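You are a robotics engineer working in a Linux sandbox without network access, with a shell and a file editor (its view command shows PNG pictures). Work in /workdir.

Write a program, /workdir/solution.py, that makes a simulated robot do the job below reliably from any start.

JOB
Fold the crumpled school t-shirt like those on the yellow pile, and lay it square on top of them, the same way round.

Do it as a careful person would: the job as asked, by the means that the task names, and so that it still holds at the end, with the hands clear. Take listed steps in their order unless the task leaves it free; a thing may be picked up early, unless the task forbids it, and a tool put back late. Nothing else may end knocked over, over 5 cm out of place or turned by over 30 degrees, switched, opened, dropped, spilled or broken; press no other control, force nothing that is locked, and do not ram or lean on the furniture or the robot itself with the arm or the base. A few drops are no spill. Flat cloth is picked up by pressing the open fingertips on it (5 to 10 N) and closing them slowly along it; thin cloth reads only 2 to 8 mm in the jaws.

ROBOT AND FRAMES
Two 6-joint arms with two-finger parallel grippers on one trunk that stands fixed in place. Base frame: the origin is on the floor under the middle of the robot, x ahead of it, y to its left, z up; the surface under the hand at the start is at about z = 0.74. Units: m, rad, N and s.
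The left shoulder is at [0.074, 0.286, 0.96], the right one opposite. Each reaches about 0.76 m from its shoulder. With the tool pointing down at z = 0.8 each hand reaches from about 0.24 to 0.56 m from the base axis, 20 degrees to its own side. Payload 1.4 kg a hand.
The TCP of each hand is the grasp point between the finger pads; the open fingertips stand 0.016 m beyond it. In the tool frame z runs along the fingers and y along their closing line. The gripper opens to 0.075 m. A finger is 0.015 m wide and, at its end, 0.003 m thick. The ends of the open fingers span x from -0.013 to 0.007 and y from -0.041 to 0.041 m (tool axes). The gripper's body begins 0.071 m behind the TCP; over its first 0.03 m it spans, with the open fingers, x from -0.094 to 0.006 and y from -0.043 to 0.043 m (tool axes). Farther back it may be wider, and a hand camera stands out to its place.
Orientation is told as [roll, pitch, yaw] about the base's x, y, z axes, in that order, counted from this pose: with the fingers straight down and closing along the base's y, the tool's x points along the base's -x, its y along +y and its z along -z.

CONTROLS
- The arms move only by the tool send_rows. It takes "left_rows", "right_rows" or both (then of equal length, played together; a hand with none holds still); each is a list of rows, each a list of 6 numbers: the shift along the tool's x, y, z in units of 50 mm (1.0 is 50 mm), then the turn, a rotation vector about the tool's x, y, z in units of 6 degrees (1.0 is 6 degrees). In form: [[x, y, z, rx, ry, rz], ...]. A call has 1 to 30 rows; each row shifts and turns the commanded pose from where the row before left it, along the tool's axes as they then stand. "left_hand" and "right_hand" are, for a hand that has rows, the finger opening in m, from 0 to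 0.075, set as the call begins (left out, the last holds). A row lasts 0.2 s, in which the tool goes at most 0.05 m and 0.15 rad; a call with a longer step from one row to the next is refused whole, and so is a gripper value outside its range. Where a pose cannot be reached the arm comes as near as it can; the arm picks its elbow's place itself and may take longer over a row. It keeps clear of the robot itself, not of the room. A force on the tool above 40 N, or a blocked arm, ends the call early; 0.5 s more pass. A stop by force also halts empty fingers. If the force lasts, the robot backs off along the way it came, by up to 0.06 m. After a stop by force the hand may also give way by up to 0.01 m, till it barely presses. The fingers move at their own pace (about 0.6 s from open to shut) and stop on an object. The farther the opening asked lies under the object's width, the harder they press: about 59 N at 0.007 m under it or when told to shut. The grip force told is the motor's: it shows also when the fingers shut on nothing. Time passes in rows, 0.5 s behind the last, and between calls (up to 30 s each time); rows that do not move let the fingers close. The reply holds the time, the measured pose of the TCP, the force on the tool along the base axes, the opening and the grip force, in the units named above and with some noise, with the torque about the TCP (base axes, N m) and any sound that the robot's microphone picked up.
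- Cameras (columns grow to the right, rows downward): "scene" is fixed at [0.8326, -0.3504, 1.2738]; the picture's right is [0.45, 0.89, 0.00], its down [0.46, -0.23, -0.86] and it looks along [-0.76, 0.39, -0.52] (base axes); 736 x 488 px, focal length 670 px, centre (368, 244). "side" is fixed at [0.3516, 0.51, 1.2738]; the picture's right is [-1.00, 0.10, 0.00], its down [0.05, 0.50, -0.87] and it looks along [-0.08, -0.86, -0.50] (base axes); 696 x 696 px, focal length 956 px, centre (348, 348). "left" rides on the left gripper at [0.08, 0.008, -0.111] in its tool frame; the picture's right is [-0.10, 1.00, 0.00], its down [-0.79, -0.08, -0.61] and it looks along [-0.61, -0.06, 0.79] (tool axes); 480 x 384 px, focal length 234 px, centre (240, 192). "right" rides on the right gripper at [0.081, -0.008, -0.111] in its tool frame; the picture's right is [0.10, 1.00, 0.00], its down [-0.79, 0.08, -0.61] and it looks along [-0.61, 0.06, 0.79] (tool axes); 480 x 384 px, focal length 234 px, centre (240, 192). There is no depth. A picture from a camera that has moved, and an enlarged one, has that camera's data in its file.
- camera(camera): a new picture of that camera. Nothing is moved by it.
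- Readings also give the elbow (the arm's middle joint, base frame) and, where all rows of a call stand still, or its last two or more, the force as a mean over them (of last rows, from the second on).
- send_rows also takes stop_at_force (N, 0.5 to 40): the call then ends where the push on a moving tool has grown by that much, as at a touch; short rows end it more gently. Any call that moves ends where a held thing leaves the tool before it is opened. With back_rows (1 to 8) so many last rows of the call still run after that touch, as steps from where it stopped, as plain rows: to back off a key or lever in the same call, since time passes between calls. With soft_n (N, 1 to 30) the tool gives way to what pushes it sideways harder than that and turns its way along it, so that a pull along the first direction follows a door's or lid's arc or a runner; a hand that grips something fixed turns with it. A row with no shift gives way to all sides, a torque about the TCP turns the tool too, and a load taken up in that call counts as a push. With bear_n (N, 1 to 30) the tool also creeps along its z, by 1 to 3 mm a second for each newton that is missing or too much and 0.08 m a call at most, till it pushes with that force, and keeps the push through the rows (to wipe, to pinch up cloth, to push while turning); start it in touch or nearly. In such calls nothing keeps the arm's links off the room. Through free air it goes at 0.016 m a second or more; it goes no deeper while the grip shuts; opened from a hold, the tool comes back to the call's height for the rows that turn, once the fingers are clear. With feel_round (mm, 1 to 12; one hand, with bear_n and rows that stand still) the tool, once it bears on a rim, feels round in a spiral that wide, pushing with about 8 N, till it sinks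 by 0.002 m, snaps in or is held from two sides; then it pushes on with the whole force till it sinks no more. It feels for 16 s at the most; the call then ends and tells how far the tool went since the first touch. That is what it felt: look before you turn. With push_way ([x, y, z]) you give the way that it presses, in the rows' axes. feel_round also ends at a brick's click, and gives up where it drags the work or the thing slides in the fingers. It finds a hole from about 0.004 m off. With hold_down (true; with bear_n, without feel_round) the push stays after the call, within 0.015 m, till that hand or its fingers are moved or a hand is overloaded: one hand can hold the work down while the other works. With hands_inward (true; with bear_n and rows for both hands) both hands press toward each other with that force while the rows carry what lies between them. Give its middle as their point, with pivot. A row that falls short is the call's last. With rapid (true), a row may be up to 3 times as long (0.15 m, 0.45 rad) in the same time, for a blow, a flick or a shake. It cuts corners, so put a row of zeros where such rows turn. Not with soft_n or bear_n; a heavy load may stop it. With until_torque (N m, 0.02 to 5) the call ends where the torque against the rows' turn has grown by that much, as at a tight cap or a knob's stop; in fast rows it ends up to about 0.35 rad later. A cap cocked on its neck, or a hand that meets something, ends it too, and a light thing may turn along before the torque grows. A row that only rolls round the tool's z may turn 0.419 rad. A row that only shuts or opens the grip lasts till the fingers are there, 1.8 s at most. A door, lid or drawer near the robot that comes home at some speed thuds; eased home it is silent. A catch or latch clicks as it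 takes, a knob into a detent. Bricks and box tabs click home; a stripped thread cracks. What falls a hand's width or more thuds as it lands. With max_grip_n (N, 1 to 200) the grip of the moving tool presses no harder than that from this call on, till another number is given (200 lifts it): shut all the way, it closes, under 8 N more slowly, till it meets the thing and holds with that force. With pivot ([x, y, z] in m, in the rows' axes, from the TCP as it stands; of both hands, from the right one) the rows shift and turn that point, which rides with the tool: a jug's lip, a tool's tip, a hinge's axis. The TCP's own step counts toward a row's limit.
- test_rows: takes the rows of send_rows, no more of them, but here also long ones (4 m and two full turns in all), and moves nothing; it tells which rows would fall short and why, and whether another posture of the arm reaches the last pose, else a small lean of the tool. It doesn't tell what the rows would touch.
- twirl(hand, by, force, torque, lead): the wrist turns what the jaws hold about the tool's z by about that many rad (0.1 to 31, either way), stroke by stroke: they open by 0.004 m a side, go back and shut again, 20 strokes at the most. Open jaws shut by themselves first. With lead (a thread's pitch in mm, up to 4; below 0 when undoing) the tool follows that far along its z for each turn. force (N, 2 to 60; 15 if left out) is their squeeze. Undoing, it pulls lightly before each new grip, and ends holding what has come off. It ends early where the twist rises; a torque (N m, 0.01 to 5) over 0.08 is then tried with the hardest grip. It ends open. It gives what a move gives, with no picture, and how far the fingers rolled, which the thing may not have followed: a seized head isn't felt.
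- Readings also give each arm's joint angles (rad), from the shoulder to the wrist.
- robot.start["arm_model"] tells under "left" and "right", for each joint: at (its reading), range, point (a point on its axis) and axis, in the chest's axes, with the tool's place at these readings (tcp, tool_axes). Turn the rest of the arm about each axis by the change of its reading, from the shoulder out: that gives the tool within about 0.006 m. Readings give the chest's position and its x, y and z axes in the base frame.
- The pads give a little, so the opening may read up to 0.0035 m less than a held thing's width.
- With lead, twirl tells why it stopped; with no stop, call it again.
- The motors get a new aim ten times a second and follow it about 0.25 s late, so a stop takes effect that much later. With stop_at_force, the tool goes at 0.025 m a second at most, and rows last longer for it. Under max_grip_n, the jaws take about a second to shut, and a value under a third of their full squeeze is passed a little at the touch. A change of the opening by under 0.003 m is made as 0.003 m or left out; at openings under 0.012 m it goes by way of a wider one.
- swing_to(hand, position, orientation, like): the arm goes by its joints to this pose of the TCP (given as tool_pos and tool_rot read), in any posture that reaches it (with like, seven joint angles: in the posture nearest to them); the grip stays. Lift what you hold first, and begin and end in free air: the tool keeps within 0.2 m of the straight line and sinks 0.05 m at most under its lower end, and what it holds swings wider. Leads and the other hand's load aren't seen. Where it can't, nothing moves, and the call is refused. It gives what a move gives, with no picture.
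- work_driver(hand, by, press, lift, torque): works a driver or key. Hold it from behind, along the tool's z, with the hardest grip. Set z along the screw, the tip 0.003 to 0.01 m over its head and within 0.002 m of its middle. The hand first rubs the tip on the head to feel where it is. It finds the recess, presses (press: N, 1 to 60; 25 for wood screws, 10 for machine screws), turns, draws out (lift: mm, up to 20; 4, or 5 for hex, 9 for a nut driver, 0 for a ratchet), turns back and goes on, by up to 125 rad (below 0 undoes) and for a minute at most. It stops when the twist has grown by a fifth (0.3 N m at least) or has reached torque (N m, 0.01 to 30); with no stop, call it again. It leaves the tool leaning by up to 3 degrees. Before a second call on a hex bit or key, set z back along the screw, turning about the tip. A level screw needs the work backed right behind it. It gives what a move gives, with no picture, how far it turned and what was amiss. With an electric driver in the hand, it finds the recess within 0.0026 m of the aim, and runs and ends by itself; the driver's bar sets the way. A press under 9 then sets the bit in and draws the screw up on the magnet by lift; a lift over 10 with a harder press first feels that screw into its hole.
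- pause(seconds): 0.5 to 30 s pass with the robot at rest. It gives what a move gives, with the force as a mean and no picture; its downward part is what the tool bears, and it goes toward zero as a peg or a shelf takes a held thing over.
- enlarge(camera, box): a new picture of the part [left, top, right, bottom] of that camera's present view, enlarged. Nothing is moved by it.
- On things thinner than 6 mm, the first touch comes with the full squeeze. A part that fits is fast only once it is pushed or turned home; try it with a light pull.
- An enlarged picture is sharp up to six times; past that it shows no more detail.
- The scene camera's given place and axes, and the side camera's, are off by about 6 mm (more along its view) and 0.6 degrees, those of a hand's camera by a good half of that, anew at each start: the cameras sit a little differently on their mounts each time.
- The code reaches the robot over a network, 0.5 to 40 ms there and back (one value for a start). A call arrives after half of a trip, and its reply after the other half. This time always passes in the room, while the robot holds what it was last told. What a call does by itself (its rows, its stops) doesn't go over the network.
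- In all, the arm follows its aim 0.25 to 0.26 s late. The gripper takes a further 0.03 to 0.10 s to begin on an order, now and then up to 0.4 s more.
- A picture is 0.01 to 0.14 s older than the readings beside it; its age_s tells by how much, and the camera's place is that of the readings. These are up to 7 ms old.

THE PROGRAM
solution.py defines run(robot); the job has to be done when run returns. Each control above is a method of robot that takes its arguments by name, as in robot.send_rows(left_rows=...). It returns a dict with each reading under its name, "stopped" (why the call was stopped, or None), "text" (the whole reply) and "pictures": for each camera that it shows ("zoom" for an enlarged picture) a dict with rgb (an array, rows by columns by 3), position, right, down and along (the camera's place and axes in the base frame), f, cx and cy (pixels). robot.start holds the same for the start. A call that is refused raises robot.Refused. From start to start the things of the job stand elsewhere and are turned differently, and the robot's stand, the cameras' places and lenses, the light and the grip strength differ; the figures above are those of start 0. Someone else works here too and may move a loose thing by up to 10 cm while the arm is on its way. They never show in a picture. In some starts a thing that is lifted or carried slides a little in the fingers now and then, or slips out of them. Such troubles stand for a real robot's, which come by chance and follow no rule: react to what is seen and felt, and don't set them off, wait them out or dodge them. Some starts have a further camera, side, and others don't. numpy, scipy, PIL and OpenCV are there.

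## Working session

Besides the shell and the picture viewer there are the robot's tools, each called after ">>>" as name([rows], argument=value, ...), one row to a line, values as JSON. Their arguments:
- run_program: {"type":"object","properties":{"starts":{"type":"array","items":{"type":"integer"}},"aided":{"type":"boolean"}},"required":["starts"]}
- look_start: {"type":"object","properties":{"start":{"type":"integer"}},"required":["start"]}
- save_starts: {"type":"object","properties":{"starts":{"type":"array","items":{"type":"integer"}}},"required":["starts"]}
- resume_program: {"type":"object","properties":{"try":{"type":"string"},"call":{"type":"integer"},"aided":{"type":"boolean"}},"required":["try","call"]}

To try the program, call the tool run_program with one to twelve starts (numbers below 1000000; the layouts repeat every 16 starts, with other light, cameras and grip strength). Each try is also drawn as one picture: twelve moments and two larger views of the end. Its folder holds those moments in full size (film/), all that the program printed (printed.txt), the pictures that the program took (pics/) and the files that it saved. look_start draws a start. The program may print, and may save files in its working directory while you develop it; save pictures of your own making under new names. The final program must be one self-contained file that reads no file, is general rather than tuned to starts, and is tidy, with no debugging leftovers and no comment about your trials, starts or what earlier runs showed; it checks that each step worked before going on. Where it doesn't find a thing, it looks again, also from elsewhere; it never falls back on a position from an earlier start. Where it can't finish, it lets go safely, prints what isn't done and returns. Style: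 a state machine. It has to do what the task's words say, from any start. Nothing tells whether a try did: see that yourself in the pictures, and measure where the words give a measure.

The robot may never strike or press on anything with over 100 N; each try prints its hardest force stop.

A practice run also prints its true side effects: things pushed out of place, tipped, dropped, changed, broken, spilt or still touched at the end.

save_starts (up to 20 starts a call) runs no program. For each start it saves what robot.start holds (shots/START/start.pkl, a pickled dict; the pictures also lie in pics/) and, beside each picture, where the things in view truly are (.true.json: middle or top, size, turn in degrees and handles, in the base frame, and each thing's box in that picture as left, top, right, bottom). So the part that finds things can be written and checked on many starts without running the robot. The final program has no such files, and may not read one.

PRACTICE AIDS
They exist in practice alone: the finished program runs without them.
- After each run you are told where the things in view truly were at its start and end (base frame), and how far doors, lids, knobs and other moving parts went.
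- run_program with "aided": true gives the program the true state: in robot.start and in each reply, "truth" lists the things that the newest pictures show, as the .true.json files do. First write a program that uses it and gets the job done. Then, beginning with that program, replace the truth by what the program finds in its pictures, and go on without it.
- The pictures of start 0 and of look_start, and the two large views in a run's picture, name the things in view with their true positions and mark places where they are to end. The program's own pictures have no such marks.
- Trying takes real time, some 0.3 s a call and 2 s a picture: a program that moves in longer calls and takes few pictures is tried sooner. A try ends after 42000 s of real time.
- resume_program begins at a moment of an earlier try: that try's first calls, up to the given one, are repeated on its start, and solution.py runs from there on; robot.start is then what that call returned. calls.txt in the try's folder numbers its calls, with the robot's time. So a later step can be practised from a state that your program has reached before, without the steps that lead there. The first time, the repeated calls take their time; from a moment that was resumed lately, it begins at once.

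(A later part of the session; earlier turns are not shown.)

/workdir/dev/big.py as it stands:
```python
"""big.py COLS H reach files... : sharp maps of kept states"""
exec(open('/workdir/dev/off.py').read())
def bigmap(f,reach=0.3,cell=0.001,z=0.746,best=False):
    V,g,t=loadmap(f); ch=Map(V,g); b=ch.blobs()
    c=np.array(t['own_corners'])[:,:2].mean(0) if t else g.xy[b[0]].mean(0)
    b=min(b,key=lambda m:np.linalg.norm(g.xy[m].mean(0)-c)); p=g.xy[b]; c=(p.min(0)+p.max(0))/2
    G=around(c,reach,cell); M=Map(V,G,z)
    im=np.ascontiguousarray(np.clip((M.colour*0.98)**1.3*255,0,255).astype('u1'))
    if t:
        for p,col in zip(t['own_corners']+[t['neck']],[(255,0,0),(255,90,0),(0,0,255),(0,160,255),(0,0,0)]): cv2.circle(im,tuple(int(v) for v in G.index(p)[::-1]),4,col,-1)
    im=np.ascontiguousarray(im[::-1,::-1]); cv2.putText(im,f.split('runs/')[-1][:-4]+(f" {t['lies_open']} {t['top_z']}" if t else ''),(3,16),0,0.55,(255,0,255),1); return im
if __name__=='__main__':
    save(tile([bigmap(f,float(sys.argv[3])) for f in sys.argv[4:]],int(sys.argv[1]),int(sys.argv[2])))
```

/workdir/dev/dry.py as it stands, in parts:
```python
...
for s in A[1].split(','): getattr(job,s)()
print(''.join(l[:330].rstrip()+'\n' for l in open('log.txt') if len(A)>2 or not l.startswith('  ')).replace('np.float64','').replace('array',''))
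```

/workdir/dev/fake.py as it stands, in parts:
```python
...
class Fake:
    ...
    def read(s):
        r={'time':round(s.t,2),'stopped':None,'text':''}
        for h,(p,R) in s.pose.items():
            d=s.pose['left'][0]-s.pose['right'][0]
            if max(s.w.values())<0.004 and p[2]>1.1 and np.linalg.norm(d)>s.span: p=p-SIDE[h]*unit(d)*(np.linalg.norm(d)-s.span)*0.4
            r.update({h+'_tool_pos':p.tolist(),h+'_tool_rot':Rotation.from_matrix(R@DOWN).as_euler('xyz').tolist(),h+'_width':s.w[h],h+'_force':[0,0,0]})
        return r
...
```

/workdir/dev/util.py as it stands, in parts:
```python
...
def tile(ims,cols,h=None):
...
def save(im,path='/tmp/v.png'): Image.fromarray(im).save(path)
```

View /tmp/v.png

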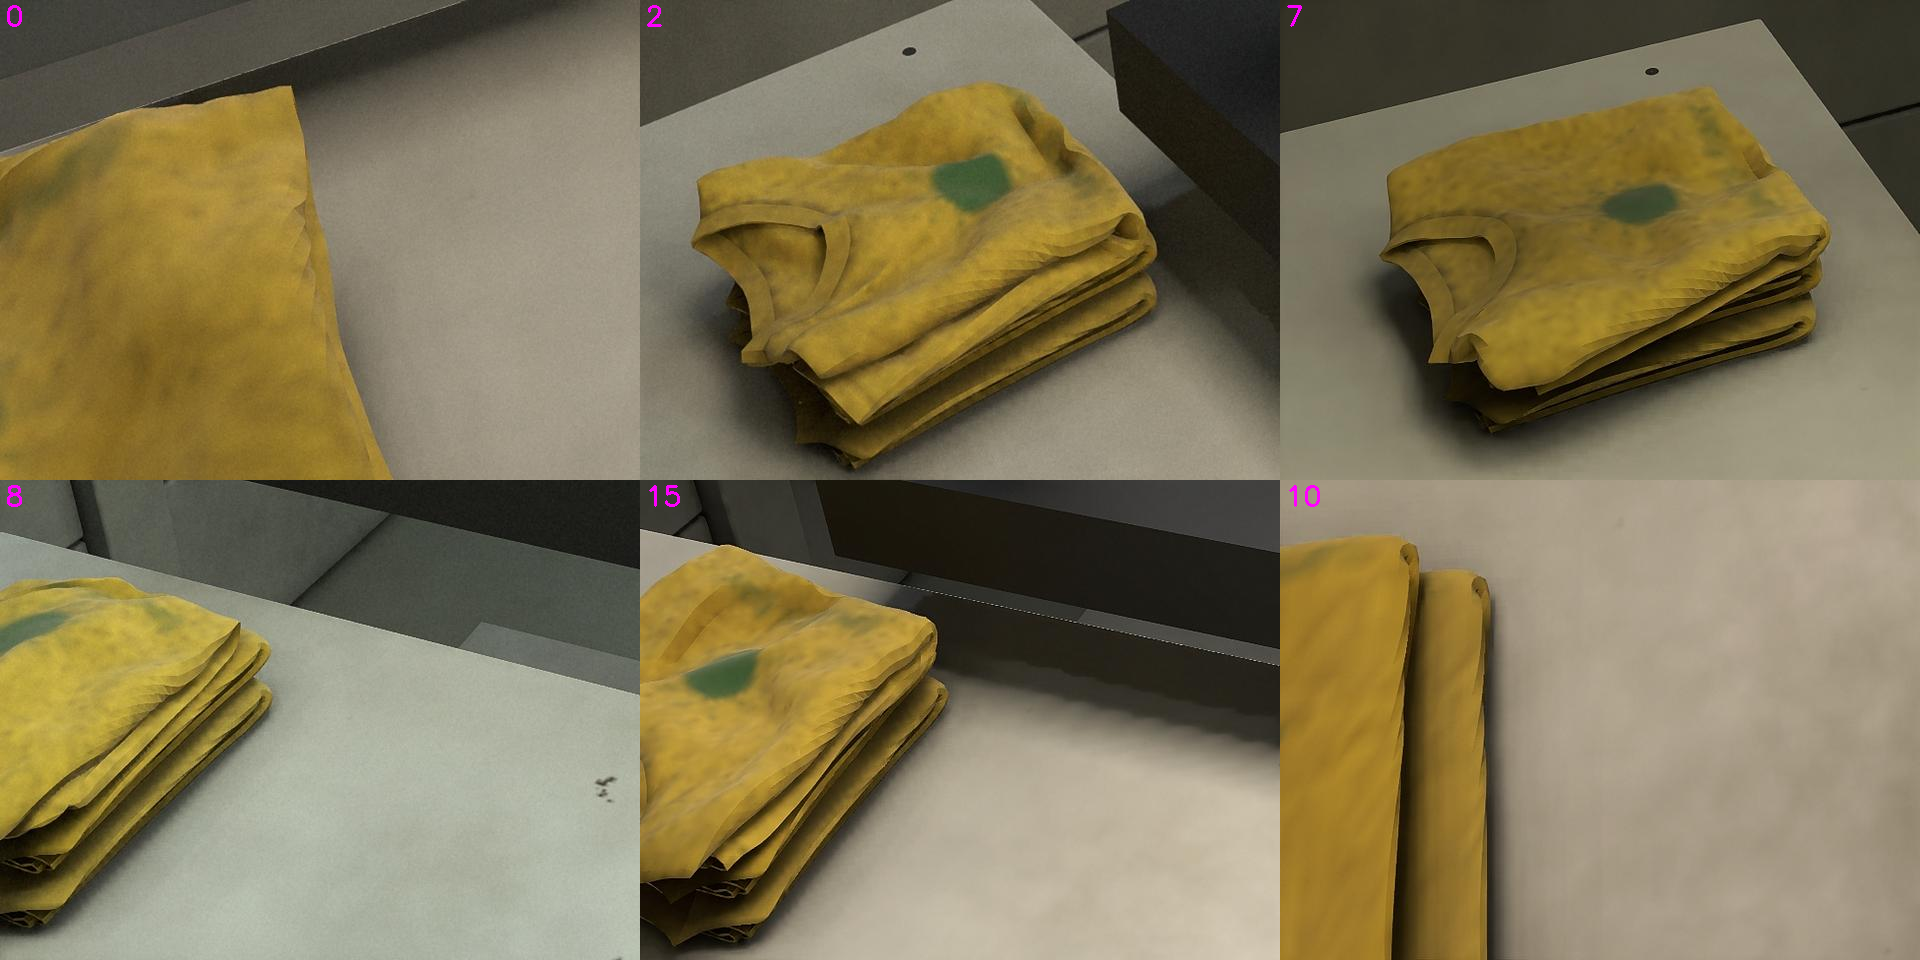

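```bash
cd /workdir; cat > dev/seq.py <<'EOF'
"""seq.py RUN COLS H reach start:regex ... : sharp maps"""
import sys; A=sys.argv[1:]; __name__='x'
exec(open('/workdir/dev/big.py').read())
import re,os
ims=[]
for a in A[4:]:
    ss,pat=a.split(':')
    for s in ss.split(','):
        fs=[f for f in sorted(glob.glob(f'/workdir/runs/{A[0]}_start{s}/m*.pkl')) if re.search(pat.rstrip('$^'),os.path.basename(f))]
        if pat.endswith('$'): fs=fs[-1:]
        if pat.endswith('^'): fs=fs[:1]
        for f in fs: ims.append(bigmap(f,float(A[3]),z=0.79 if 'stacked' in f else 0.752 if 'packet' in f else 0.746))
save(tile(ims,int(A[1]),int(A[2])))
EOF
python dev/seq.py 026 5 380 0.19 '0,2,7,8,15:packet$' '0,2,7,8,15:stacked^' '0,2,7,8,15:stacked$'; for s in 0 2 7 8 15; do echo == $s; grep -E 'on pile|\] pile|\] packet \[' runs/026_start$s/log.txt | sed 's/\([0-9]\.[0-9]\{3\}\)[0-9]*/\1/g' | cut -c1-200; done
```

```text
== 0
[27 29s 110] pile [ 0.353 -0.465] [1. 0.] 0.776 0.208 0.177 [-0.032  0.001] 1.004
[97 174s 3148] packet [0.381 0.059] [-0.199  0.98 ] [0.419 0.191 0.997 0.013] [ 0.076 -0.004] 0.751
[111 199s 3582] pile [ 0.351 -0.465] [1.    0.026] 0.777 0.208 0.177 [-0.031  0.001] 0.997
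[114 203s 3598] packet [ 0.4   -0.043] [-0.216  0.976] [0.221 0.202 0.997 0.012] [-0.025 -0.006] 0.764
[123 221s 3920] packet [ 0.61  -0.454] [0.996 0.087] [0.224 0.203 0.989 0.01 ] [-0.027 -0.009] 0.757
[137 243s 4242] on pile [ 0.317 -0.475  0.799] pile [ 0.363 -0.465] 0.0 shift [0.016 0.003] 0.07 0.024
[148 259s 4419] on pile [ 0.325 -0.473  0.798] pile [ 0.351 -0.465] 0.0 shift [-0.005  0.001] 0.018 0.007
== 2
[27 31s 112] pile [ 0.298 -0.415] [1.    0.017] 0.776 0.210 0.175 [-0.031  0.001] 1.001
[119 217s 3933] packet [0.361 0.057] [-0.165  0.986] [0.42  0.171 0.993 0.013] [ 0.077 -0.004] 0.752
[137 250s 4376] pile [ 0.297 -0.415] [1.    0.017] 0.776 0.211 0.175 [-0.03   0.001] 1.000
[149 262s 4413] packet [ 0.37  -0.031] [-0.267  0.964] [0.216 0.186 0.999 0.013] [-0.026 -0.006] 0.751
[158 279s 4725] packet [ 0.54  -0.406] [0.948 0.317] [0.206 0.187 1.    0.012] [-0.024 -0.005] 0.756
[167 292s 4885] packet [ 0.542 -0.41 ] [0.97  0.242] [0.208 0.187 0.996 0.011] [-0.023 -0.007] 0.756
[176 304s 5048] packet [ 0.541 -0.415] [0.996 0.087] [0.208 0.188 0.996 0.013] [-0.022 -0.005] 0.756
[190 329s 5344] on pile [ 0.267 -0.424  0.797] pile [ 0.304 -0.41 ] 0.0 shift [0.01  0.011] 0.035 0.019
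[201 344s 5488] on pile [ 0.27  -0.42   0.797] pile [ 0.305 -0.415] 0.0 shift [0.01  0.002] 0.018 0.012
== 7
[27 28s 105] pile [ 0.399 -0.413] [0.999 0.035] 0.774 0.208 0.176 [-0.032  0.002] 0.999
[101 194s 3620] packet [0.389 0.089] [0.225 0.974] [0.42  0.177 1.001 0.01 ] [0.082 0.007] 0.758
[115 226s 4225] pile [ 0.4   -0.413] [1.    0.017] 0.773 0.204 0.175 [-0.033  0.001] 1.002
[121 235s 4252] packet [ 0.367 -0.013] [0.225 0.974] [0.219 0.199 0.995 0.011] [-0.017  0.004] 0.758
[130 253s 4533] packet [ 0.648 -0.41 ] [ 0.996 -0.087] [0.217 0.196 0.996 0.011] [-0.017  0.002] 0.754
[144 274s 4802] on pile [ 0.38  -0.41   0.794] pile [ 0.417 -0.413] 0.0 shift [ 0.017 -0.003] -0.018 0.02
[155 288s 4957] on pile [ 0.386 -0.408  0.793] pile [ 0.4   -0.413] 0.0 shift [-0.006 -0.004] -0.035 0.011
== 8
[27 29s 105] pile [ 0.4   -0.315] [1.    0.017] 0.775 0.208 0.175 [-0.032  0.002] 0.999
[100 175s 3041] packet [0.378 0.091] [0.131 0.991] [0.4   0.171 0.954 0.013] [0.075 0.006] 0.770
[115 207s 3423] pile [ 0.4   -0.314] [0.999 0.035] 0.774 0.208 0.175 [-0.031  0.002] 1.000
[118 210s 3435] packet [ 0.346 -0.021] [0.122 0.993] [0.231 0.177 0.994 0.013] [-0.019  0.001] 0.780
[127 228s 3790] packet [ 0.665 -0.311] [0.994 0.113] [0.224 0.179 0.993 0.01 ] [-0.013 -0.003] 0.764
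[141 250s 4103] on pile [ 0.388 -0.325  0.804] pile [ 0.4   -0.314] 0.0 shift [-0.004  0.003] 0.018 0.007
== 15
[27 31s 110] pile [ 0.299 -0.416] [0.998 0.07 ] 0.775 0.210 0.177 [-0.031  0.003] 0.997
[97 170s 3135] packet [0.374 0.06 ] [-0.208  0.978] [0.421 0.187 0.999 0.011] [0.08  0.002] 0.752
[111 201s 3711] pile [ 0.298 -0.415] [1. 0.] 0.774 0.210 0.177 [-0.031  0.001] 1.001
[114 207s 3729] packet [ 0.396 -0.052] [-0.25   0.968] [0.229 0.197 1.    0.012] [-0.016 -0.001] 0.758
[123 223s 4032] packet [ 0.561 -0.416] [0.998 0.07 ] [0.215 0.197 0.996 0.011] [-0.017 -0.002] 0.754
[137 248s 4394] on pile [ 0.281 -0.432  0.796] pile [ 0.298 -0.415] 0.0 shift [-0.009  0.017] 0.21 0.043
[148 265s 4598] on pile [ 0.284 -0.427  0.794] pile [ 0.298 -0.415] 0.0 shift [-0.009  0.015] 0.175 0.036
[159 282s 4816] on pile [ 0.284 -0.425  0.796] pile [ 0.298 -0.415] 0.0 shift [-0.009  0.012] 0.14 0.03
[170 299s 4991] on pile [ 0.285 -0.423  0.796] pile [ 0.298 -0.415] 0.0 shift [-0.008  0.01 ] 0.123 0.026
[181 316s 5156] on pile [ 0.284 -0.421  0.797] pile [ 0.298 -0.415] 0.0 shift [-0.008  0.008] 0.123 0.025
```

View /tmp/v.png

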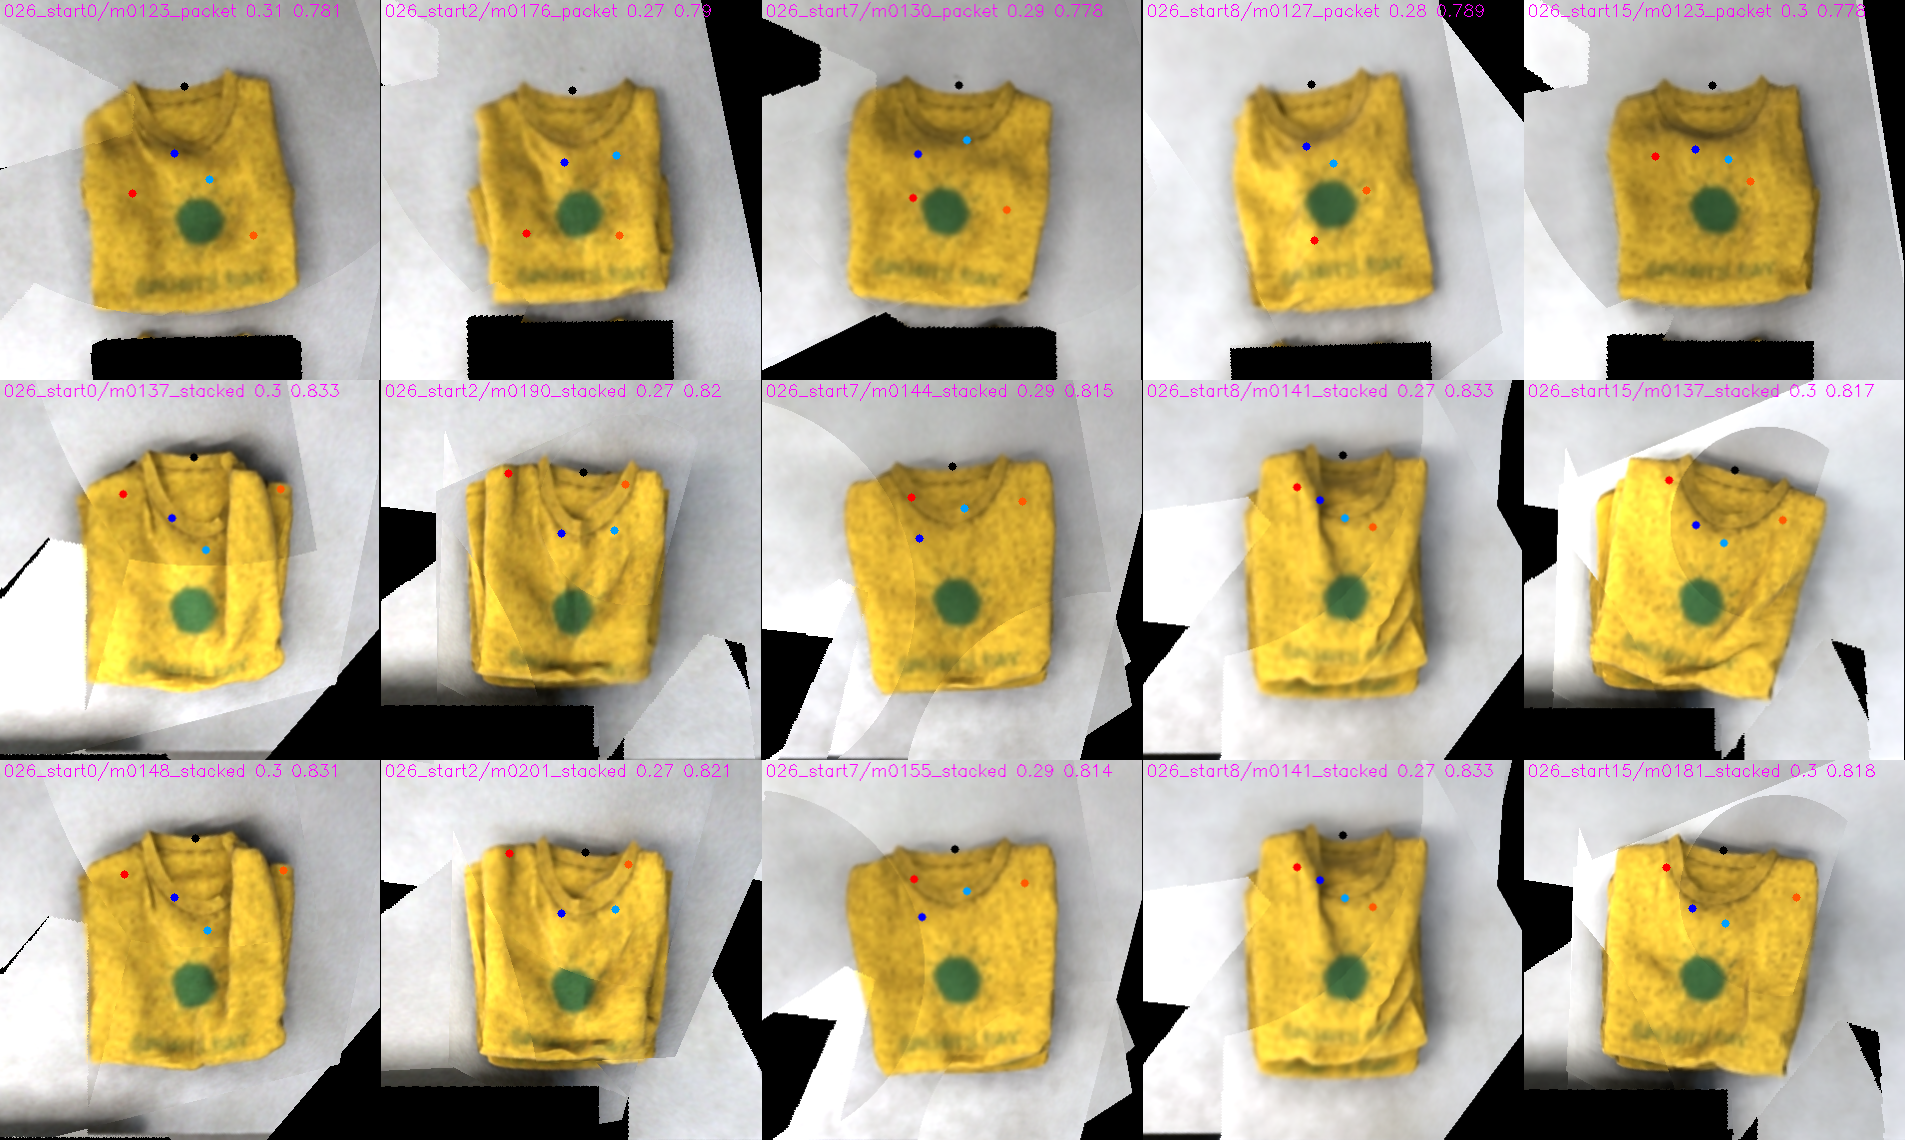

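```bash
cd /workdir; sh() { grep -B$3 -m$4 "SETBACK $2" runs/026_start$1/log.txt | grep -v truth | sed 's/np.float64//g; s/array//g; s/\([0-9]\.[0-9]\{3\}\)[0-9]*/\1/g; s/  */ /g' | cut -c1-520; }; for s in 2 11 9 6; do echo == $s; sh $s roll 8 1; done
```

```text
== 2
[119 217s 3933] roll 5.72 [('left', ([0.29 , 0.037]), ([-2.976, 0.086, 0.014])), ('right', ([0.435, 0.061]), ([-0.358, 0.245, -0.092]))]
[119 217s 3933] travel plan 4 7.3
 120 222.3s dt4.9 real12 l n15 tip[0.29 0.038 0.814] lag[0. 1. 4.] F[0.9, -1.5, -0.4] w0.044 | r n15 tip[0.434 0.062 0.811] lag[-2. 1. 1.] F[-3.4, -4.9, -0.6] w0.044 ['rapid', 'left_hand', 'right_hand'] 
 121 223.4s dt1.1 real13 l n3 tip[0.289 0.037 0.745] lag[-1. 0. 0.] F[-1.0, 0.4, 2.1] w0.044 | r n3 tip[0.435 0.061 0.749] lag[ 0. -0. 4.] F[6.0, 5.8, 3.2] w0.044 [] 
 122 224.4s dt1.0 real31 l n2 tip[0.29 0.037 0.743] lag[-1. 0. -2.] F[-3.9, 2.0, 10.4] w0.044 | r n2 tip[0.436 0.06 0.748] lag[ 1. -1. 3.] F[-3.1, -1.8, 6.0] w0.044 ['bear_n'] 
 123 226.2s dt1.8 real63 l n1 tip[0.294 0.036 0.743] lag[ 3. -1. 6.] F[-1.4, -1.5, 9.0] w0.004 | r n1 tip[0.435 0.058 0.747] lag[-1. -3. 6.] F[-5.8, -7.2, 6.2] w0.002 ['max_grip_n', 'left_hand', 'right_hand'] 
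 124 230.0s dt3.8 real129 l n15 tip[ 0.297 -0.009 0.857] lag[0. 3. 2.] F[-0.2, 2.8, 0.9] w0.003 | r n15 tip[0.441 0.01 0.854] lag[-4. -3. -1.] F[4.9, 2.7, -0.5] w0.002 [] 
 125 232.7s dt2.7 real86 l n12 tip[ 0.319 -0.138 0.784] lag[-1. 14. 23.] F[2.9, -0.1, 1.4] w0.003 | r n12 tip[ 0.467 -0.104 0.789] lag[-3. 22. 27.] F[-1.3, -0.7, 0.6] w0.002 [] [('right hand out of reach, approached as far as the arm can', 'row 10 (row 10: the arm would meet the other arm; short by 0.009 m and 0.105 rad)')]
[125 233s 4267] SETBACK roll a move fell short
== 11
[143 278s 5967] STATE roll
[143 278s 5967] roll 5.68 [('left', ([0.446, 0.088]), ([0.524, 0.151, 0.087])), ('right', ([0.284, 0.088]), ([ 3.142, 0.087, -0. ]))]
[143 278s 5967] travel plan 6 16.1
 144 284.7s dt6.9 real13 l n26 tip[0.445 0.092 0.811] lag[-1. 4. 1.] F[3.8, -2.4, -0.4] w0.045 | r n26 tip[0.286 0.087 0.812] lag[ 2. -1. 2.] F[-2.4, -5.0, -0.4] w0.045 ['rapid', 'left_hand', 'right_hand'] 
 145 285.8s dt1.1 real10 l n3 tip[0.447 0.089 0.747] lag[1. 0. 2.] F[-2.5, 2.1, 3.7] w0.045 | r n3 tip[0.286 0.089 0.748] lag[2. 1. 3.] F[-0.2, -2.3, 2.4] w0.045 [] 
 146 286.7s dt0.9 real19 l n2 tip[0.446 0.089 0.745] lag[0. 1. 0.] F[-3.1, 2.1, 7.8] w0.045 | r n2 tip[0.286 0.088 0.744] lag[ 2. 0. -1.] F[-2.1, -3.7, 5.3] w0.045 ['bear_n'] 
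 147 288.6s dt1.9 real49 l n1 tip[0.442 0.093 0.745] lag[-3. 4. 6.] F[-2.6, 1.6, 6.6] w0.003 | r n1 tip[0.289 0.089 0.744] lag[4. 1. 6.] F[0.5, 1.9, 4.5] w0.003 ['max_grip_n', 'left_hand', 'right_hand'] 
 148 290.2s dt1.6 real39 l n18 tip[0.449 0.128 0.805] lag[ 3. 89. -50.] F[4.1, -1.6, -1.7] w0.003 | r n18 tip[0.286 0.12 0.797] lag[ 9. 92. -60.] F[-1.3, -3.1, -0.3] w0.003 [] [('right hand out of reach, approached as far as the arm can', 'row 4 (row 4: the arm would meet the other arm; short by 0.014 m and 0.035 rad)')]
[148 290s 6098] SETBACK roll a move fell short
== 9
 146 276.4s dt2.8 real6 l n10 tip[0.373 0.15 1.209] lag[-2. -4. 0.] F[-0.2, 0.4, -3.1] w0.074 | r n10 tip[0.457 0.051 1.035] lag[ 0. -2. 1.] F[-3.0, -1.5, -1.5] w0.074 ['rapid', 'left_hand', 'right_hand'] 
[148 276s 5545] STATE take_stock
[148 276s 5546] packet [0.396 0.166] [ 0.191 -0.982] [0.417 0.187 0.96 0.013] [0.077 0.015] 0.752
[148 276s 5546] STATE roll
[148 276s 5546] roll 1.69 [('left', ([0.473, 0.194]), ([ 0.192, -0.171, -0.033])), ('right', ([0.314, 0.163]), ([0.454, 0.235, 0.115]))]
[148 276s 5546] travel plan 3 2.7
 149 280.7s dt4.3 real10 l n13 tip[0.481 0.215 0.871] lag[ 4. 22. 61.] F[-8.3, 1.2, -1.3] w0.044 | r n13 tip[0.352 0.142 0.835] lag[ 40. -21. 25.] F[4.2, 5.9, 0.8] w0.044 ['rapid', 'left_hand', 'right_hand'] [('left hand out of reach, approached as far as the arm can', 'row 12 (row 12: the arm would meet the other arm; short by 0.02 m and 0.105 rad)'), ('right hand out of reach, approached as far as the arm can', 'row 12 (row 12: the arm would meet the other arm; short by 0.011 m and 0.052 rad)')]
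[149 281s 5556] SETBACK roll a move fell short
== 6
 213 413.8s dt3.3 real7 l n13 tip[0.328 0.028 1.111] lag[ 0. -2. 2.] F[0.2, -0.3, -0.9] w0.074 | r n13 tip[ 0.264 -0.12 1.178] lag[-3. 0. 1.] F[0.1, 1.4, 1.2] w0.074 ['rapid', 'left_hand', 'right_hand'] 
[215 414s 7308] STATE take_stock
[215 414s 7308] packet [0.376 0.072] [0.182 0.983] [0.419 0.174 0.998 0.01 ] [0.078 0.01 ] 0.754
[215 414s 7308] STATE roll
[215 414s 7308] roll 2.09 [('left', ([0.449, 0.052]), ([0.079, 0.348, 0.027])), ('right', ([0.301, 0.08 ]), ([ 2.958, 0.257, -0.048]))]
[215 414s 7308] travel plan 3 17.3
 216 417.5s dt3.7 real9 l n13 tip[0.46 0.129 0.909] lag[10. 78. 97.] F[-0.6, 0.3, -0.7] w0.045 | r n13 tip[0.381 0.003 0.949] lag[ 83. -82. 142.] F[-0.2, 0.6, -0.2] w0.045 ['rapid', 'left_hand', 'right_hand'] [('stopped', 'stopped in row 12 (right hand): the arm was blocked; the commanded pose is now the measured one'), ('the left forearm leant on something, up to 34 N', ''), ('stopped in row 12 (right hand)', 'the arm was blocked; the commanded pose is now the measured one')]
[216 418s 7317] SETBACK roll a move was stopped: stopped in row 12 (right hand): the arm was blocked; the commanded pose is now the measured one
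```

```bash
cd /workdir; sh() { grep -B$3 -m$4 "SETBACK $2" runs/026_start$1/log.txt | grep -v truth | sed 's/np.float64//g; s/array//g; s/\([0-9]\.[0-9]\{3\}\)[0-9]*/\1/g; s/  */ /g; s/out of reach, approached as far as the arm can//g' | cut -c1-420; }; echo 5; sh 5 spread 8 1; sh 5 trail 2 1; echo 11; sh 11 spread 6 1; echo 10; sh 10 take_hem 5 1; sh 10 roll 7 1; echo 6; sh 6 take_corners 4 1; echo 1; sh 1 take_corners 5 1; sh 1 recover 1 1; sh 1 first_side 9 1;  sh 1 take_hem 6 1; echo 3; sh 3 take_corners 5 1
```

```text
5
[56 84s 1472] trail right [ 0.42 -0.1 ] [ 0.5 -0.866] tip [ 0.001 -0.097]
 57 87.3s dt2.8 real77 l n9 tip[ 0.337 -0.149 0.813] lag[1. 1. 3.] F[-4.3, 6.9, -0.4] w0.040 ['rapid', 'left_hand'] 
 58 88.4s dt1.1 real34 l n3 tip[ 0.337 -0.151 0.749] lag[ 1. -1. 4.] F[-3.9, 5.9, 6.6] w0.040 [] 
 59 89.4s dt1.0 real28 l n2 tip[ 0.337 -0.151 0.749] lag[ 1. -1. 4.] F[-0.1, 0.1, 8.5] w0.040 ['bear_n'] 
 60 91.1s dt1.7 real65 l n1 tip[ 0.337 -0.155 0.749] lag[ 1. -5. 6.] F[1.2, -2.5, 7.0] w0.004 ['max_grip_n', 'left_hand'] 
[60 91s 1677] STATE spread
 61 93.0s dt1.9 real72 l n14 tip[ 0.32 -0.135 0.916] lag[ 69. -115. -297.] F[-1.0, 1.2, -2.9] w0.004 | r n14 tip[ 0.582 -0.35 1.046] lag[ 288. 39. -176.] F[-0.7, 0.6, -6.1] w0.004 [] [('right hand ', 'row 4 (row 4: joint 4 at its end (1 is at the shoulder); short by 0.011 m and 0.052 rad)')]
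[61 93s 1749] SETBACK spread a move fell short
[62 94s 1792] STATE trail
 63 97.0s dt2.8 real90 r n28 tip[ 0.453 -0.116 1.274] lag[-126. 220. 349.] F[-3.1, 0.0, -8.2] w0.003 [] [('right hand ', 'row 8 (row 8: joint 4 at its end (1 is at the shoulder); short by 0.024 m and 0.052 rad)')]
[63 97s 1882] SETBACK trail a move fell short
11
 78 143.4s dt1.7 real82 l n1 tip[ 0.596 -0.046 0.754] lag[ 8. -5. 7.] F[-3.1, 2.0, 5.2] w0.001 | r n1 tip[ 0.612 -0.137 0.749] lag[1. 3. 4.] F[-4.9, 0.0, 4.6] w0.003 ['max_grip_n', 'right_hand', 'left_hand'] 
[78 143s 3587] STATE spread
 79 148.5s dt5.1 real238 l n19 tip[0.305 0.218 1.221] lag[ 1. -41. 0.] F[-3.4, -15.8, 3.8] w0.001 | r n19 tip[0.271 0.043 1.24 ] lag[ 9. 24. 20.] F[6.7, 16.5, 3.7] w0.003 [] 
 80 149.5s dt1.0 real25 l n2 tip[0.311 0.215 1.222] lag[ 3. -19. 2.] F[-4.0, -16.5, 2.3] w0.001 | r n2 tip[0.272 0.031 1.249] lag[4. 5. 7.] F[7.5, 23.9, 2.8] w0.003 [] 
[80 150s 3851] spread 0.171 [0.42 0.005] [1. 0.]
 81 151.9s dt2.4 real58 l n23 tip[0.237 0.085 1.223] lag[-381. 0. 449.] F[-1.8, -8.9, -2.8] w0.001 | r n23 tip[ 0.214 -0.089 1.242] lag[-410. -14. 472.] F[1.0, 7.6, -5.0] w0.003 [] [('right hand ', 'row 6 (row 6: joint 4 at its end (1 is at the shoulder); short by 0.005 m and 0.0 rad)')]
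[81 152s 3909] SETBACK spread a move fell short
10
[81 140s 2944] stock 0.694 0.702 [0.504 0.03 ] [ 0.174 -0.985] [0.288 0.052]
[81 140s 2945] STATE take_hem
[81 140s 2945] pair 1.77 1 span 0.239
 82 143.0s dt3.3 real8 l n9 tip[ 0.378 -0.212 0.892] lag[ 4. 68. 82.] F[-4.7, 10.3, -1.5] w0.04 | r n9 tip[ 0.582 -0.311 0.875] lag[-21. 38. 67.] F[-8.9, -1.3, -1.0] w0.04 ['rapid', 'left_hand', 'right_hand'] [('left hand ', 'row 7 (row 7: the arm would meet the other arm; short by 0.008 m and 0.035 rad)'), ('the left forearm leant on something, up to 6 N', '')]
[82 143s 2953] SETBACK take_hem a move fell short
[188 348s 6315] STATE roll
[188 348s 6315] roll 0.55 [('left', ([0.492, 0.114]), ([ 1.248, -0.083, -0.248])), ('right', ([ 0.444, -0.028]), ([1.248, 0.111, 0.331]))]
 189 352.4s dt4.0 real8 l n11 tip[0.49 0.115 0.812] lag[-2. 1. 2.] F[-7.5, 1.1, 0.7] w0.045 | r n11 tip[ 0.444 -0.03 0.812] lag[-1. -2. 2.] F[-6.6, -2.5, -0.4] w0.044 ['rapid', 'left_hand', 'right_hand'] 
 190 353.6s dt1.2 real8 l n3 tip[0.492 0.115 0.747] lag[-0. 1. 2.] F[-6.1, 0.2, 1.8] w0.045 | r n3 tip[ 0.445 -0.028 0.746] lag[0. 0. 1.] F[-0.7, 0.6, 1.3] w0.044 [] 
 191 354.5s dt0.9 real13 l n2 tip[0.491 0.114 0.743] lag[-1. -1. -2.] F[-3.1, 1.2, 4.3] w0.045 | r n2 tip[ 0.445 -0.026 0.745] lag[ 0. 1. -0.] F[-2.9, -3.1, 7.3] w0.044 ['bear_n'] 
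 192 360.0s dt5.5 real87 l n1 tip[0.492 0.112 0.743] lag[-0. -2. 6.] F[-1.4, 1.5, 2.0] w0.003 | r n1 tip[ 0.449 -0.024 0.745] lag[5. 4. 7.] F[2.3, 0.2, 6.9] w0.000 ['max_grip_n', 'left_hand', 'right_hand'] 
[192 360s 6432] SETBACK roll the fingers shut on nothing
6
[99 170s 3755] stock 0.644 0.685 [0.6 0.058] [-0.259 -0.966] [0.277 0.084]
[99 170s 3755] STATE take_corners
 100 173.6s dt3.5 real8 l n9 tip[ 0.395 -0.247 0.836] lag[ 5. 18. 26.] F[1.7, 5.3, 1.0] w0.04 | r n9 tip[ 0.675 -0.283 0.886] lag[-25. -3. 77.] F[3.7, -0.5, 0.6] w0.04 ['rapid', 'left_hand', 'right_hand'] [('right hand ', 'row 8 (row 8: the arm would meet the other arm; short by 0.038 m and 0.157 rad)'), ('the left forearm leant on something, up to 13 N', '')]
[100 174s 3763] SETBACK take_corners a move fell short
1
[69 114s 2286] travel plan 4 2.0
 70 119.0s dt4.9 real18 l n14 tip[0.641 0.015 0.811] lag[-2. 1. 1.] F[5.9, -1.8, -0.5] w0.039 | r n14 tip[ 0.6 -0.189 0.809] lag[-0. -1. -1.] F[2.1, 0.6, -0.3] w0.04 ['rapid', 'left_hand', 'right_hand'] 
 71 120.1s dt1.1 real30 l n3 tip[0.65 0.017 0.773] lag[ 6. 3. 28.] F[-9.3, 3.8, 36.8] w0.039 | r n3 tip[ 0.601 -0.188 0.749] lag[1. 1. 4.] F[-1.0, -0.9, 1.8] w0.039 [] 
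 72 121.0s dt0.9 real29 l n2 tip[0.652 0.02 0.78 ] lag[ 8. 6. 35.] F[-1.3, -1.3, 30.4] w0.039 | r n2 tip[ 0.602 -0.187 0.745] lag[2. 1. 0.] F[-4.1, -1.2, 3.5] w0.039 ['bear_n'] 
 73 123.1s dt2.1 real63 l n1 tip[0.653 0.02 0.78 ] lag[8. 7. 6.] F[-2.3, -2.4, 31.0] w0.0 | r n1 tip[ 0.605 -0.186 0.746] lag[5. 2. 6.] F[7.4, 1.5, 3.1] w0.004 ['max_grip_n', 'left_hand', 'right_hand'] 
[73 123s 2425] SETBACK take_corners the fingers shut on nothing
 74 124.1s dt1.0 real31 l n1 tip[0.665 0.023 0.795] lag[20. 9. 21.] F[-4.4, 2.4, 11.7] w0.040 | r n1 tip[ 0.605 -0.185 0.746] lag[5. 3. 6.] F[-4.4, -0.4, 1.2] w0.074 ['left_hand', 'right_hand'] [('stopped', 'stopped in row 1 (left hand): the force on the tool passed its limit at 40 N (the readings are from after the stop); the commanded pose is now the measured one'), ('stops so far', '1, the hardest at 40 N'), ('sto
[74 124s 2456] SETBACK recover a move was stopped: stopped in row 1 (left hand): the force on the tool passed its limit at 40 N (the readings are from after the stop); the commanded pose is now the measured one
[182 336s 6132] STATE first_side
[182 336s 6134] first [((16.3), 1, ([ 0.495, -0.22 ]), 120), ((25.3), 1, ([ 0.615, -0.16 ]), 160), ((7.5), 1, ([0.27, 0.05]), -20), ((9.8), 1, ([0.585, 0.035]), -140)]
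[182 336s 6134] grasps [('left', ([ 0.253, -0.108]), ([ 0.281, -0.168, -0.048])), ('right', ([ 0.603, -0.101]), ([0.281, 0.503, 0.145]))]
[182 336s 6134] travel plan 6 3.1
 183 343.5s dt7.8 real14 l n20 tip[ 0.258 -0.106 0.812] lag[5. 3. 2.] F[-3.0, 5.9, 0.4] w0.04 | r n20 tip[ 0.602 -0.103 0.813] lag[-1. -1. 3.] F[0.6, 0.5, 1.6] w0.039 ['rapid', 'left_hand', 'right_hand'] [('left hand ', 'row 20 (row 20: the arm would meet the other arm; short by 0.004 m and 0.0 rad)'), ('stops so far', '1, the hardest at 40 N')]
 184 344.6s dt1.1 real7 l n3 tip[ 0.253 -0.108 0.746] lag[-0. 0. 1.] F[-1.1, 2.1, 2.0] w0.04 | r n3 tip[ 0.607 -0.1 0.747] lag[3. 2. 1.] F[-6.2, -2.5, 5.9] w0.039 [] [('stops so far', '1, the hardest at 40 N')]
 185 345.6s dt1.0 real18 l n2 tip[ 0.252 -0.108 0.745] lag[-1. -0. -0.] F[1.8, -0.2, 8.6] w0.04 | r n2 tip[ 0.608 -0.1 0.747] lag[4. 2. 1.] F[-3.5, -0.4, 6.3] w0.039 ['bear_n'] [('stops so far', '1, the hardest at 40 N')]
 186 351.1s dt5.5 real108 l n1 tip[ 0.25 -0.111 0.745] lag[-3. -2. 6.] F[0.2, 1.4, 6.5] w0.003 | r n1 tip[ 0.611 -0.098 0.747] lag[8. 3. 6.] F[1.5, 0.5, 5.1] w0.003 ['max_grip_n', 'left_hand', 'right_hand'] [('stops so far', '1, the hardest at 40 N')]
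 187 353.3s dt2.2 real32 l n13 tip[ 0.233 -0.137 0.93 ] lag[ 39. 77. -191.] F[2.3, -2.4, -0.7] w0.003 | r n13 tip[ 0.588 -0.174 0.952] lag[ 65. 160. -162.] F[6.1, 1.1, 3.2] w0.003 [] [('left hand ', 'row 7 (row 7: the arm would meet the other arm; short by 0.025 m and 0.017 rad)'), ('stops so far', '1, the hardest at 40 N')]
[187 353s 6313] SETBACK first_side a move fell short
[245 468s 7879] pair -2.07 -1 span 0.236
[245 468s 7879] travel plan 4 2.6
 246 472.6s dt4.8 real34 l n16 tip[ 0.509 -0.037 0.811] lag[-1. 1. 1.] F[-8.4, 5.1, -0.7] w0.04 | r n16 tip[ 0.621 -0.246 0.81 ] lag[-2. -0. -0.] F[-8.1, -1.7, 1.2] w0.04 ['rapid', 'left_hand', 'right_hand'] [('stops so far', '1, the hardest at 40 N')]
 247 473.8s dt1.2 real26 l n3 tip[ 0.534 -0.059 0.778] lag[ 23. -19. 33.] F[-5.2, 2.4, 26.1] w0.039 | r n3 tip[ 0.624 -0.248 0.75 ] lag[ 0. -2. 5.] F[-1.0, 0.4, 2.6] w0.04 [] [('stops so far', '1, the hardest at 40 N')]
 248 474.7s dt0.9 real37 l n2 tip[ 0.537 -0.058 0.785] lag[ 25. -18. 40.] F[-2.8, 1.2, 21.7] w0.040 | r n2 tip[ 0.626 -0.248 0.748] lag[ 3. -2. 3.] F[1.4, 0.5, 5.3] w0.04 ['bear_n'] [('stops so far', '1, the hardest at 40 N')]
 249 480.2s dt5.5 real169 l n1 tip[ 0.546 -0.059 0.787] lag[ 34. -19. 8.] F[0.9, 0.7, 19.5] w0.002 | r n1 tip[ 0.63 -0.245 0.747] lag[6. 0. 5.] F[-0.5, 0.9, 3.7] w0.0 ['max_grip_n', 'left_hand', 'right_hand'] [('stops so far', '1, the hardest at 40 N')]
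[249 480s 8145] SETBACK take_hem the fingers shut on nothing
3
[137 246s 4852] travel plan 4 2.8
 138 250.9s dt4.6 real18 l n13 tip[ 0.627 -0.022 0.814] lag[ 2. -4. 4.] F[5.8, -2.0, 3.0] w0.039 | r n13 tip[ 0.55 -0.317 0.809] lag[-1. -1. -1.] F[-9.3, 0.4, -0.3] w0.040 ['rapid', 'left_hand', 'right_hand'] 
 139 252.1s dt1.2 real22 l n3 tip[ 0.624 -0.019 0.748] lag[-0. -2. 3.] F[5.6, -1.0, 6.4] w0.04 | r n3 tip[ 0.549 -0.318 0.746] lag[-1. -1. 1.] F[2.0, 0.2, 2.3] w0.040 [] 
 140 253.0s dt0.9 real20 l n2 tip[ 0.624 -0.02 0.747] lag[ 0. -3. 2.] F[-6.1, 3.7, 5.8] w0.04 | r n2 tip[ 0.549 -0.317 0.741] lag[-1. -1. -4.] F[-0.8, -0.5, 2.9] w0.040 ['bear_n'] 
 141 254.9s dt1.9 real46 l n1 tip[ 0.626 -0.022 0.747] lag[ 1. -5. 6.] F[4.6, -1.6, 5.2] w0.0 | r n1 tip[ 0.551 -0.318 0.741] lag[ 0. -2. 6.] F[5.9, -0.4, 4.3] w0.002 ['max_grip_n', 'left_hand', 'right_hand'] 
[141 255s 4958] SETBACK take_corners the fingers shut on nothing
```

```bash
cd /workdir; cat > dev/rows.py <<'EOF'
"""rows.py RUN H N starts [regex] [skip]: one row of small maps per start"""
import sys,glob,re,os; sys.path.insert(0,'/workdir/dev')
from util import *
run,h,n=sys.argv[1],int(sys.argv[2]),int(sys.argv[3]); pat=sys.argv[5] if len(sys.argv)>5 else 'trail|stock'; skip=int(sys.argv[6]) if len(sys.argv)>6 else 1
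ims=[]
for s in sys.argv[4].split(','):
    fs=[f for f in sorted(glob.glob(f'/workdir/runs/{run}_start{s}/m*.png')) if re.search(pat,os.path.basename(f))][skip:skip+n]
    row=[]
    for f in fs:
        im=np.array(Image.open(f).convert('RGB')); c=np.array(im.shape[:2])//2; r=min(175,c.min()); im=cv2.resize(im[c[0]-r:c[0]+r,c[1]-r:c[1]+r],(h,h),interpolation=cv2.INTER_AREA)
        cv2.putText(im,s+':'+os.path.basename(f)[2:-4],(2,12),0,0.45,(255,0,255),1); row.append(im)
    ims+=row+[np.zeros((h,h,3),'u1')]*(n-len(row))
save(tile(ims,n))
EOF
python dev/rows.py 026 235 8 0,2,7,8,15,9; for s in 0 2 7 8 15 9; do echo $s $(grep -E '\] (spread|stock) [0-9]' runs/026_start$s/log.txt | awk '{print $1,$4,$5,($4=="stock"?$6:"")}' | head -12| tr '\n' ' '); done
```

```text
0 [30 stock 0.227 0.263 [55 spread 0.475 [64 stock 0.758 0.842 [75 stock 0.907 0.806
2 [30 stock 0.233 0.271 [55 spread 0.411 [61 stock 0.786 0.883 [72 stock 0.889 0.853 [80 spread 0.431 [86 stock 0.716 0.816 [97 stock 0.94 0.824
7 [30 stock 0.228 0.265 [53 spread 0.415 [62 stock 0.702 0.804 [76 stock 0.899 0.805
8 [30 stock 0.222 0.258 [55 spread 0.451 [64 stock 0.749 0.855 [78 stock 0.911 0.818
15 [30 stock 0.233 0.271 [55 spread 0.478 [61 stock 0.729 0.83 [75 stock 0.922 0.814
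9 [30 stock 0.203 0.236 [64 spread 0.442 [73 stock 0.563 0.624 [80 spread 0.403 [89 stock 0.633 0.728 [100 stock 0.745 0.723 [111 stock 0.719 0.771 [125 stock 0.855 0.798 [229 stock 0.53 0.572 [260 spread 0.458 [269 stock 0.714 0.743 [280 stock 0.658 0.665
```

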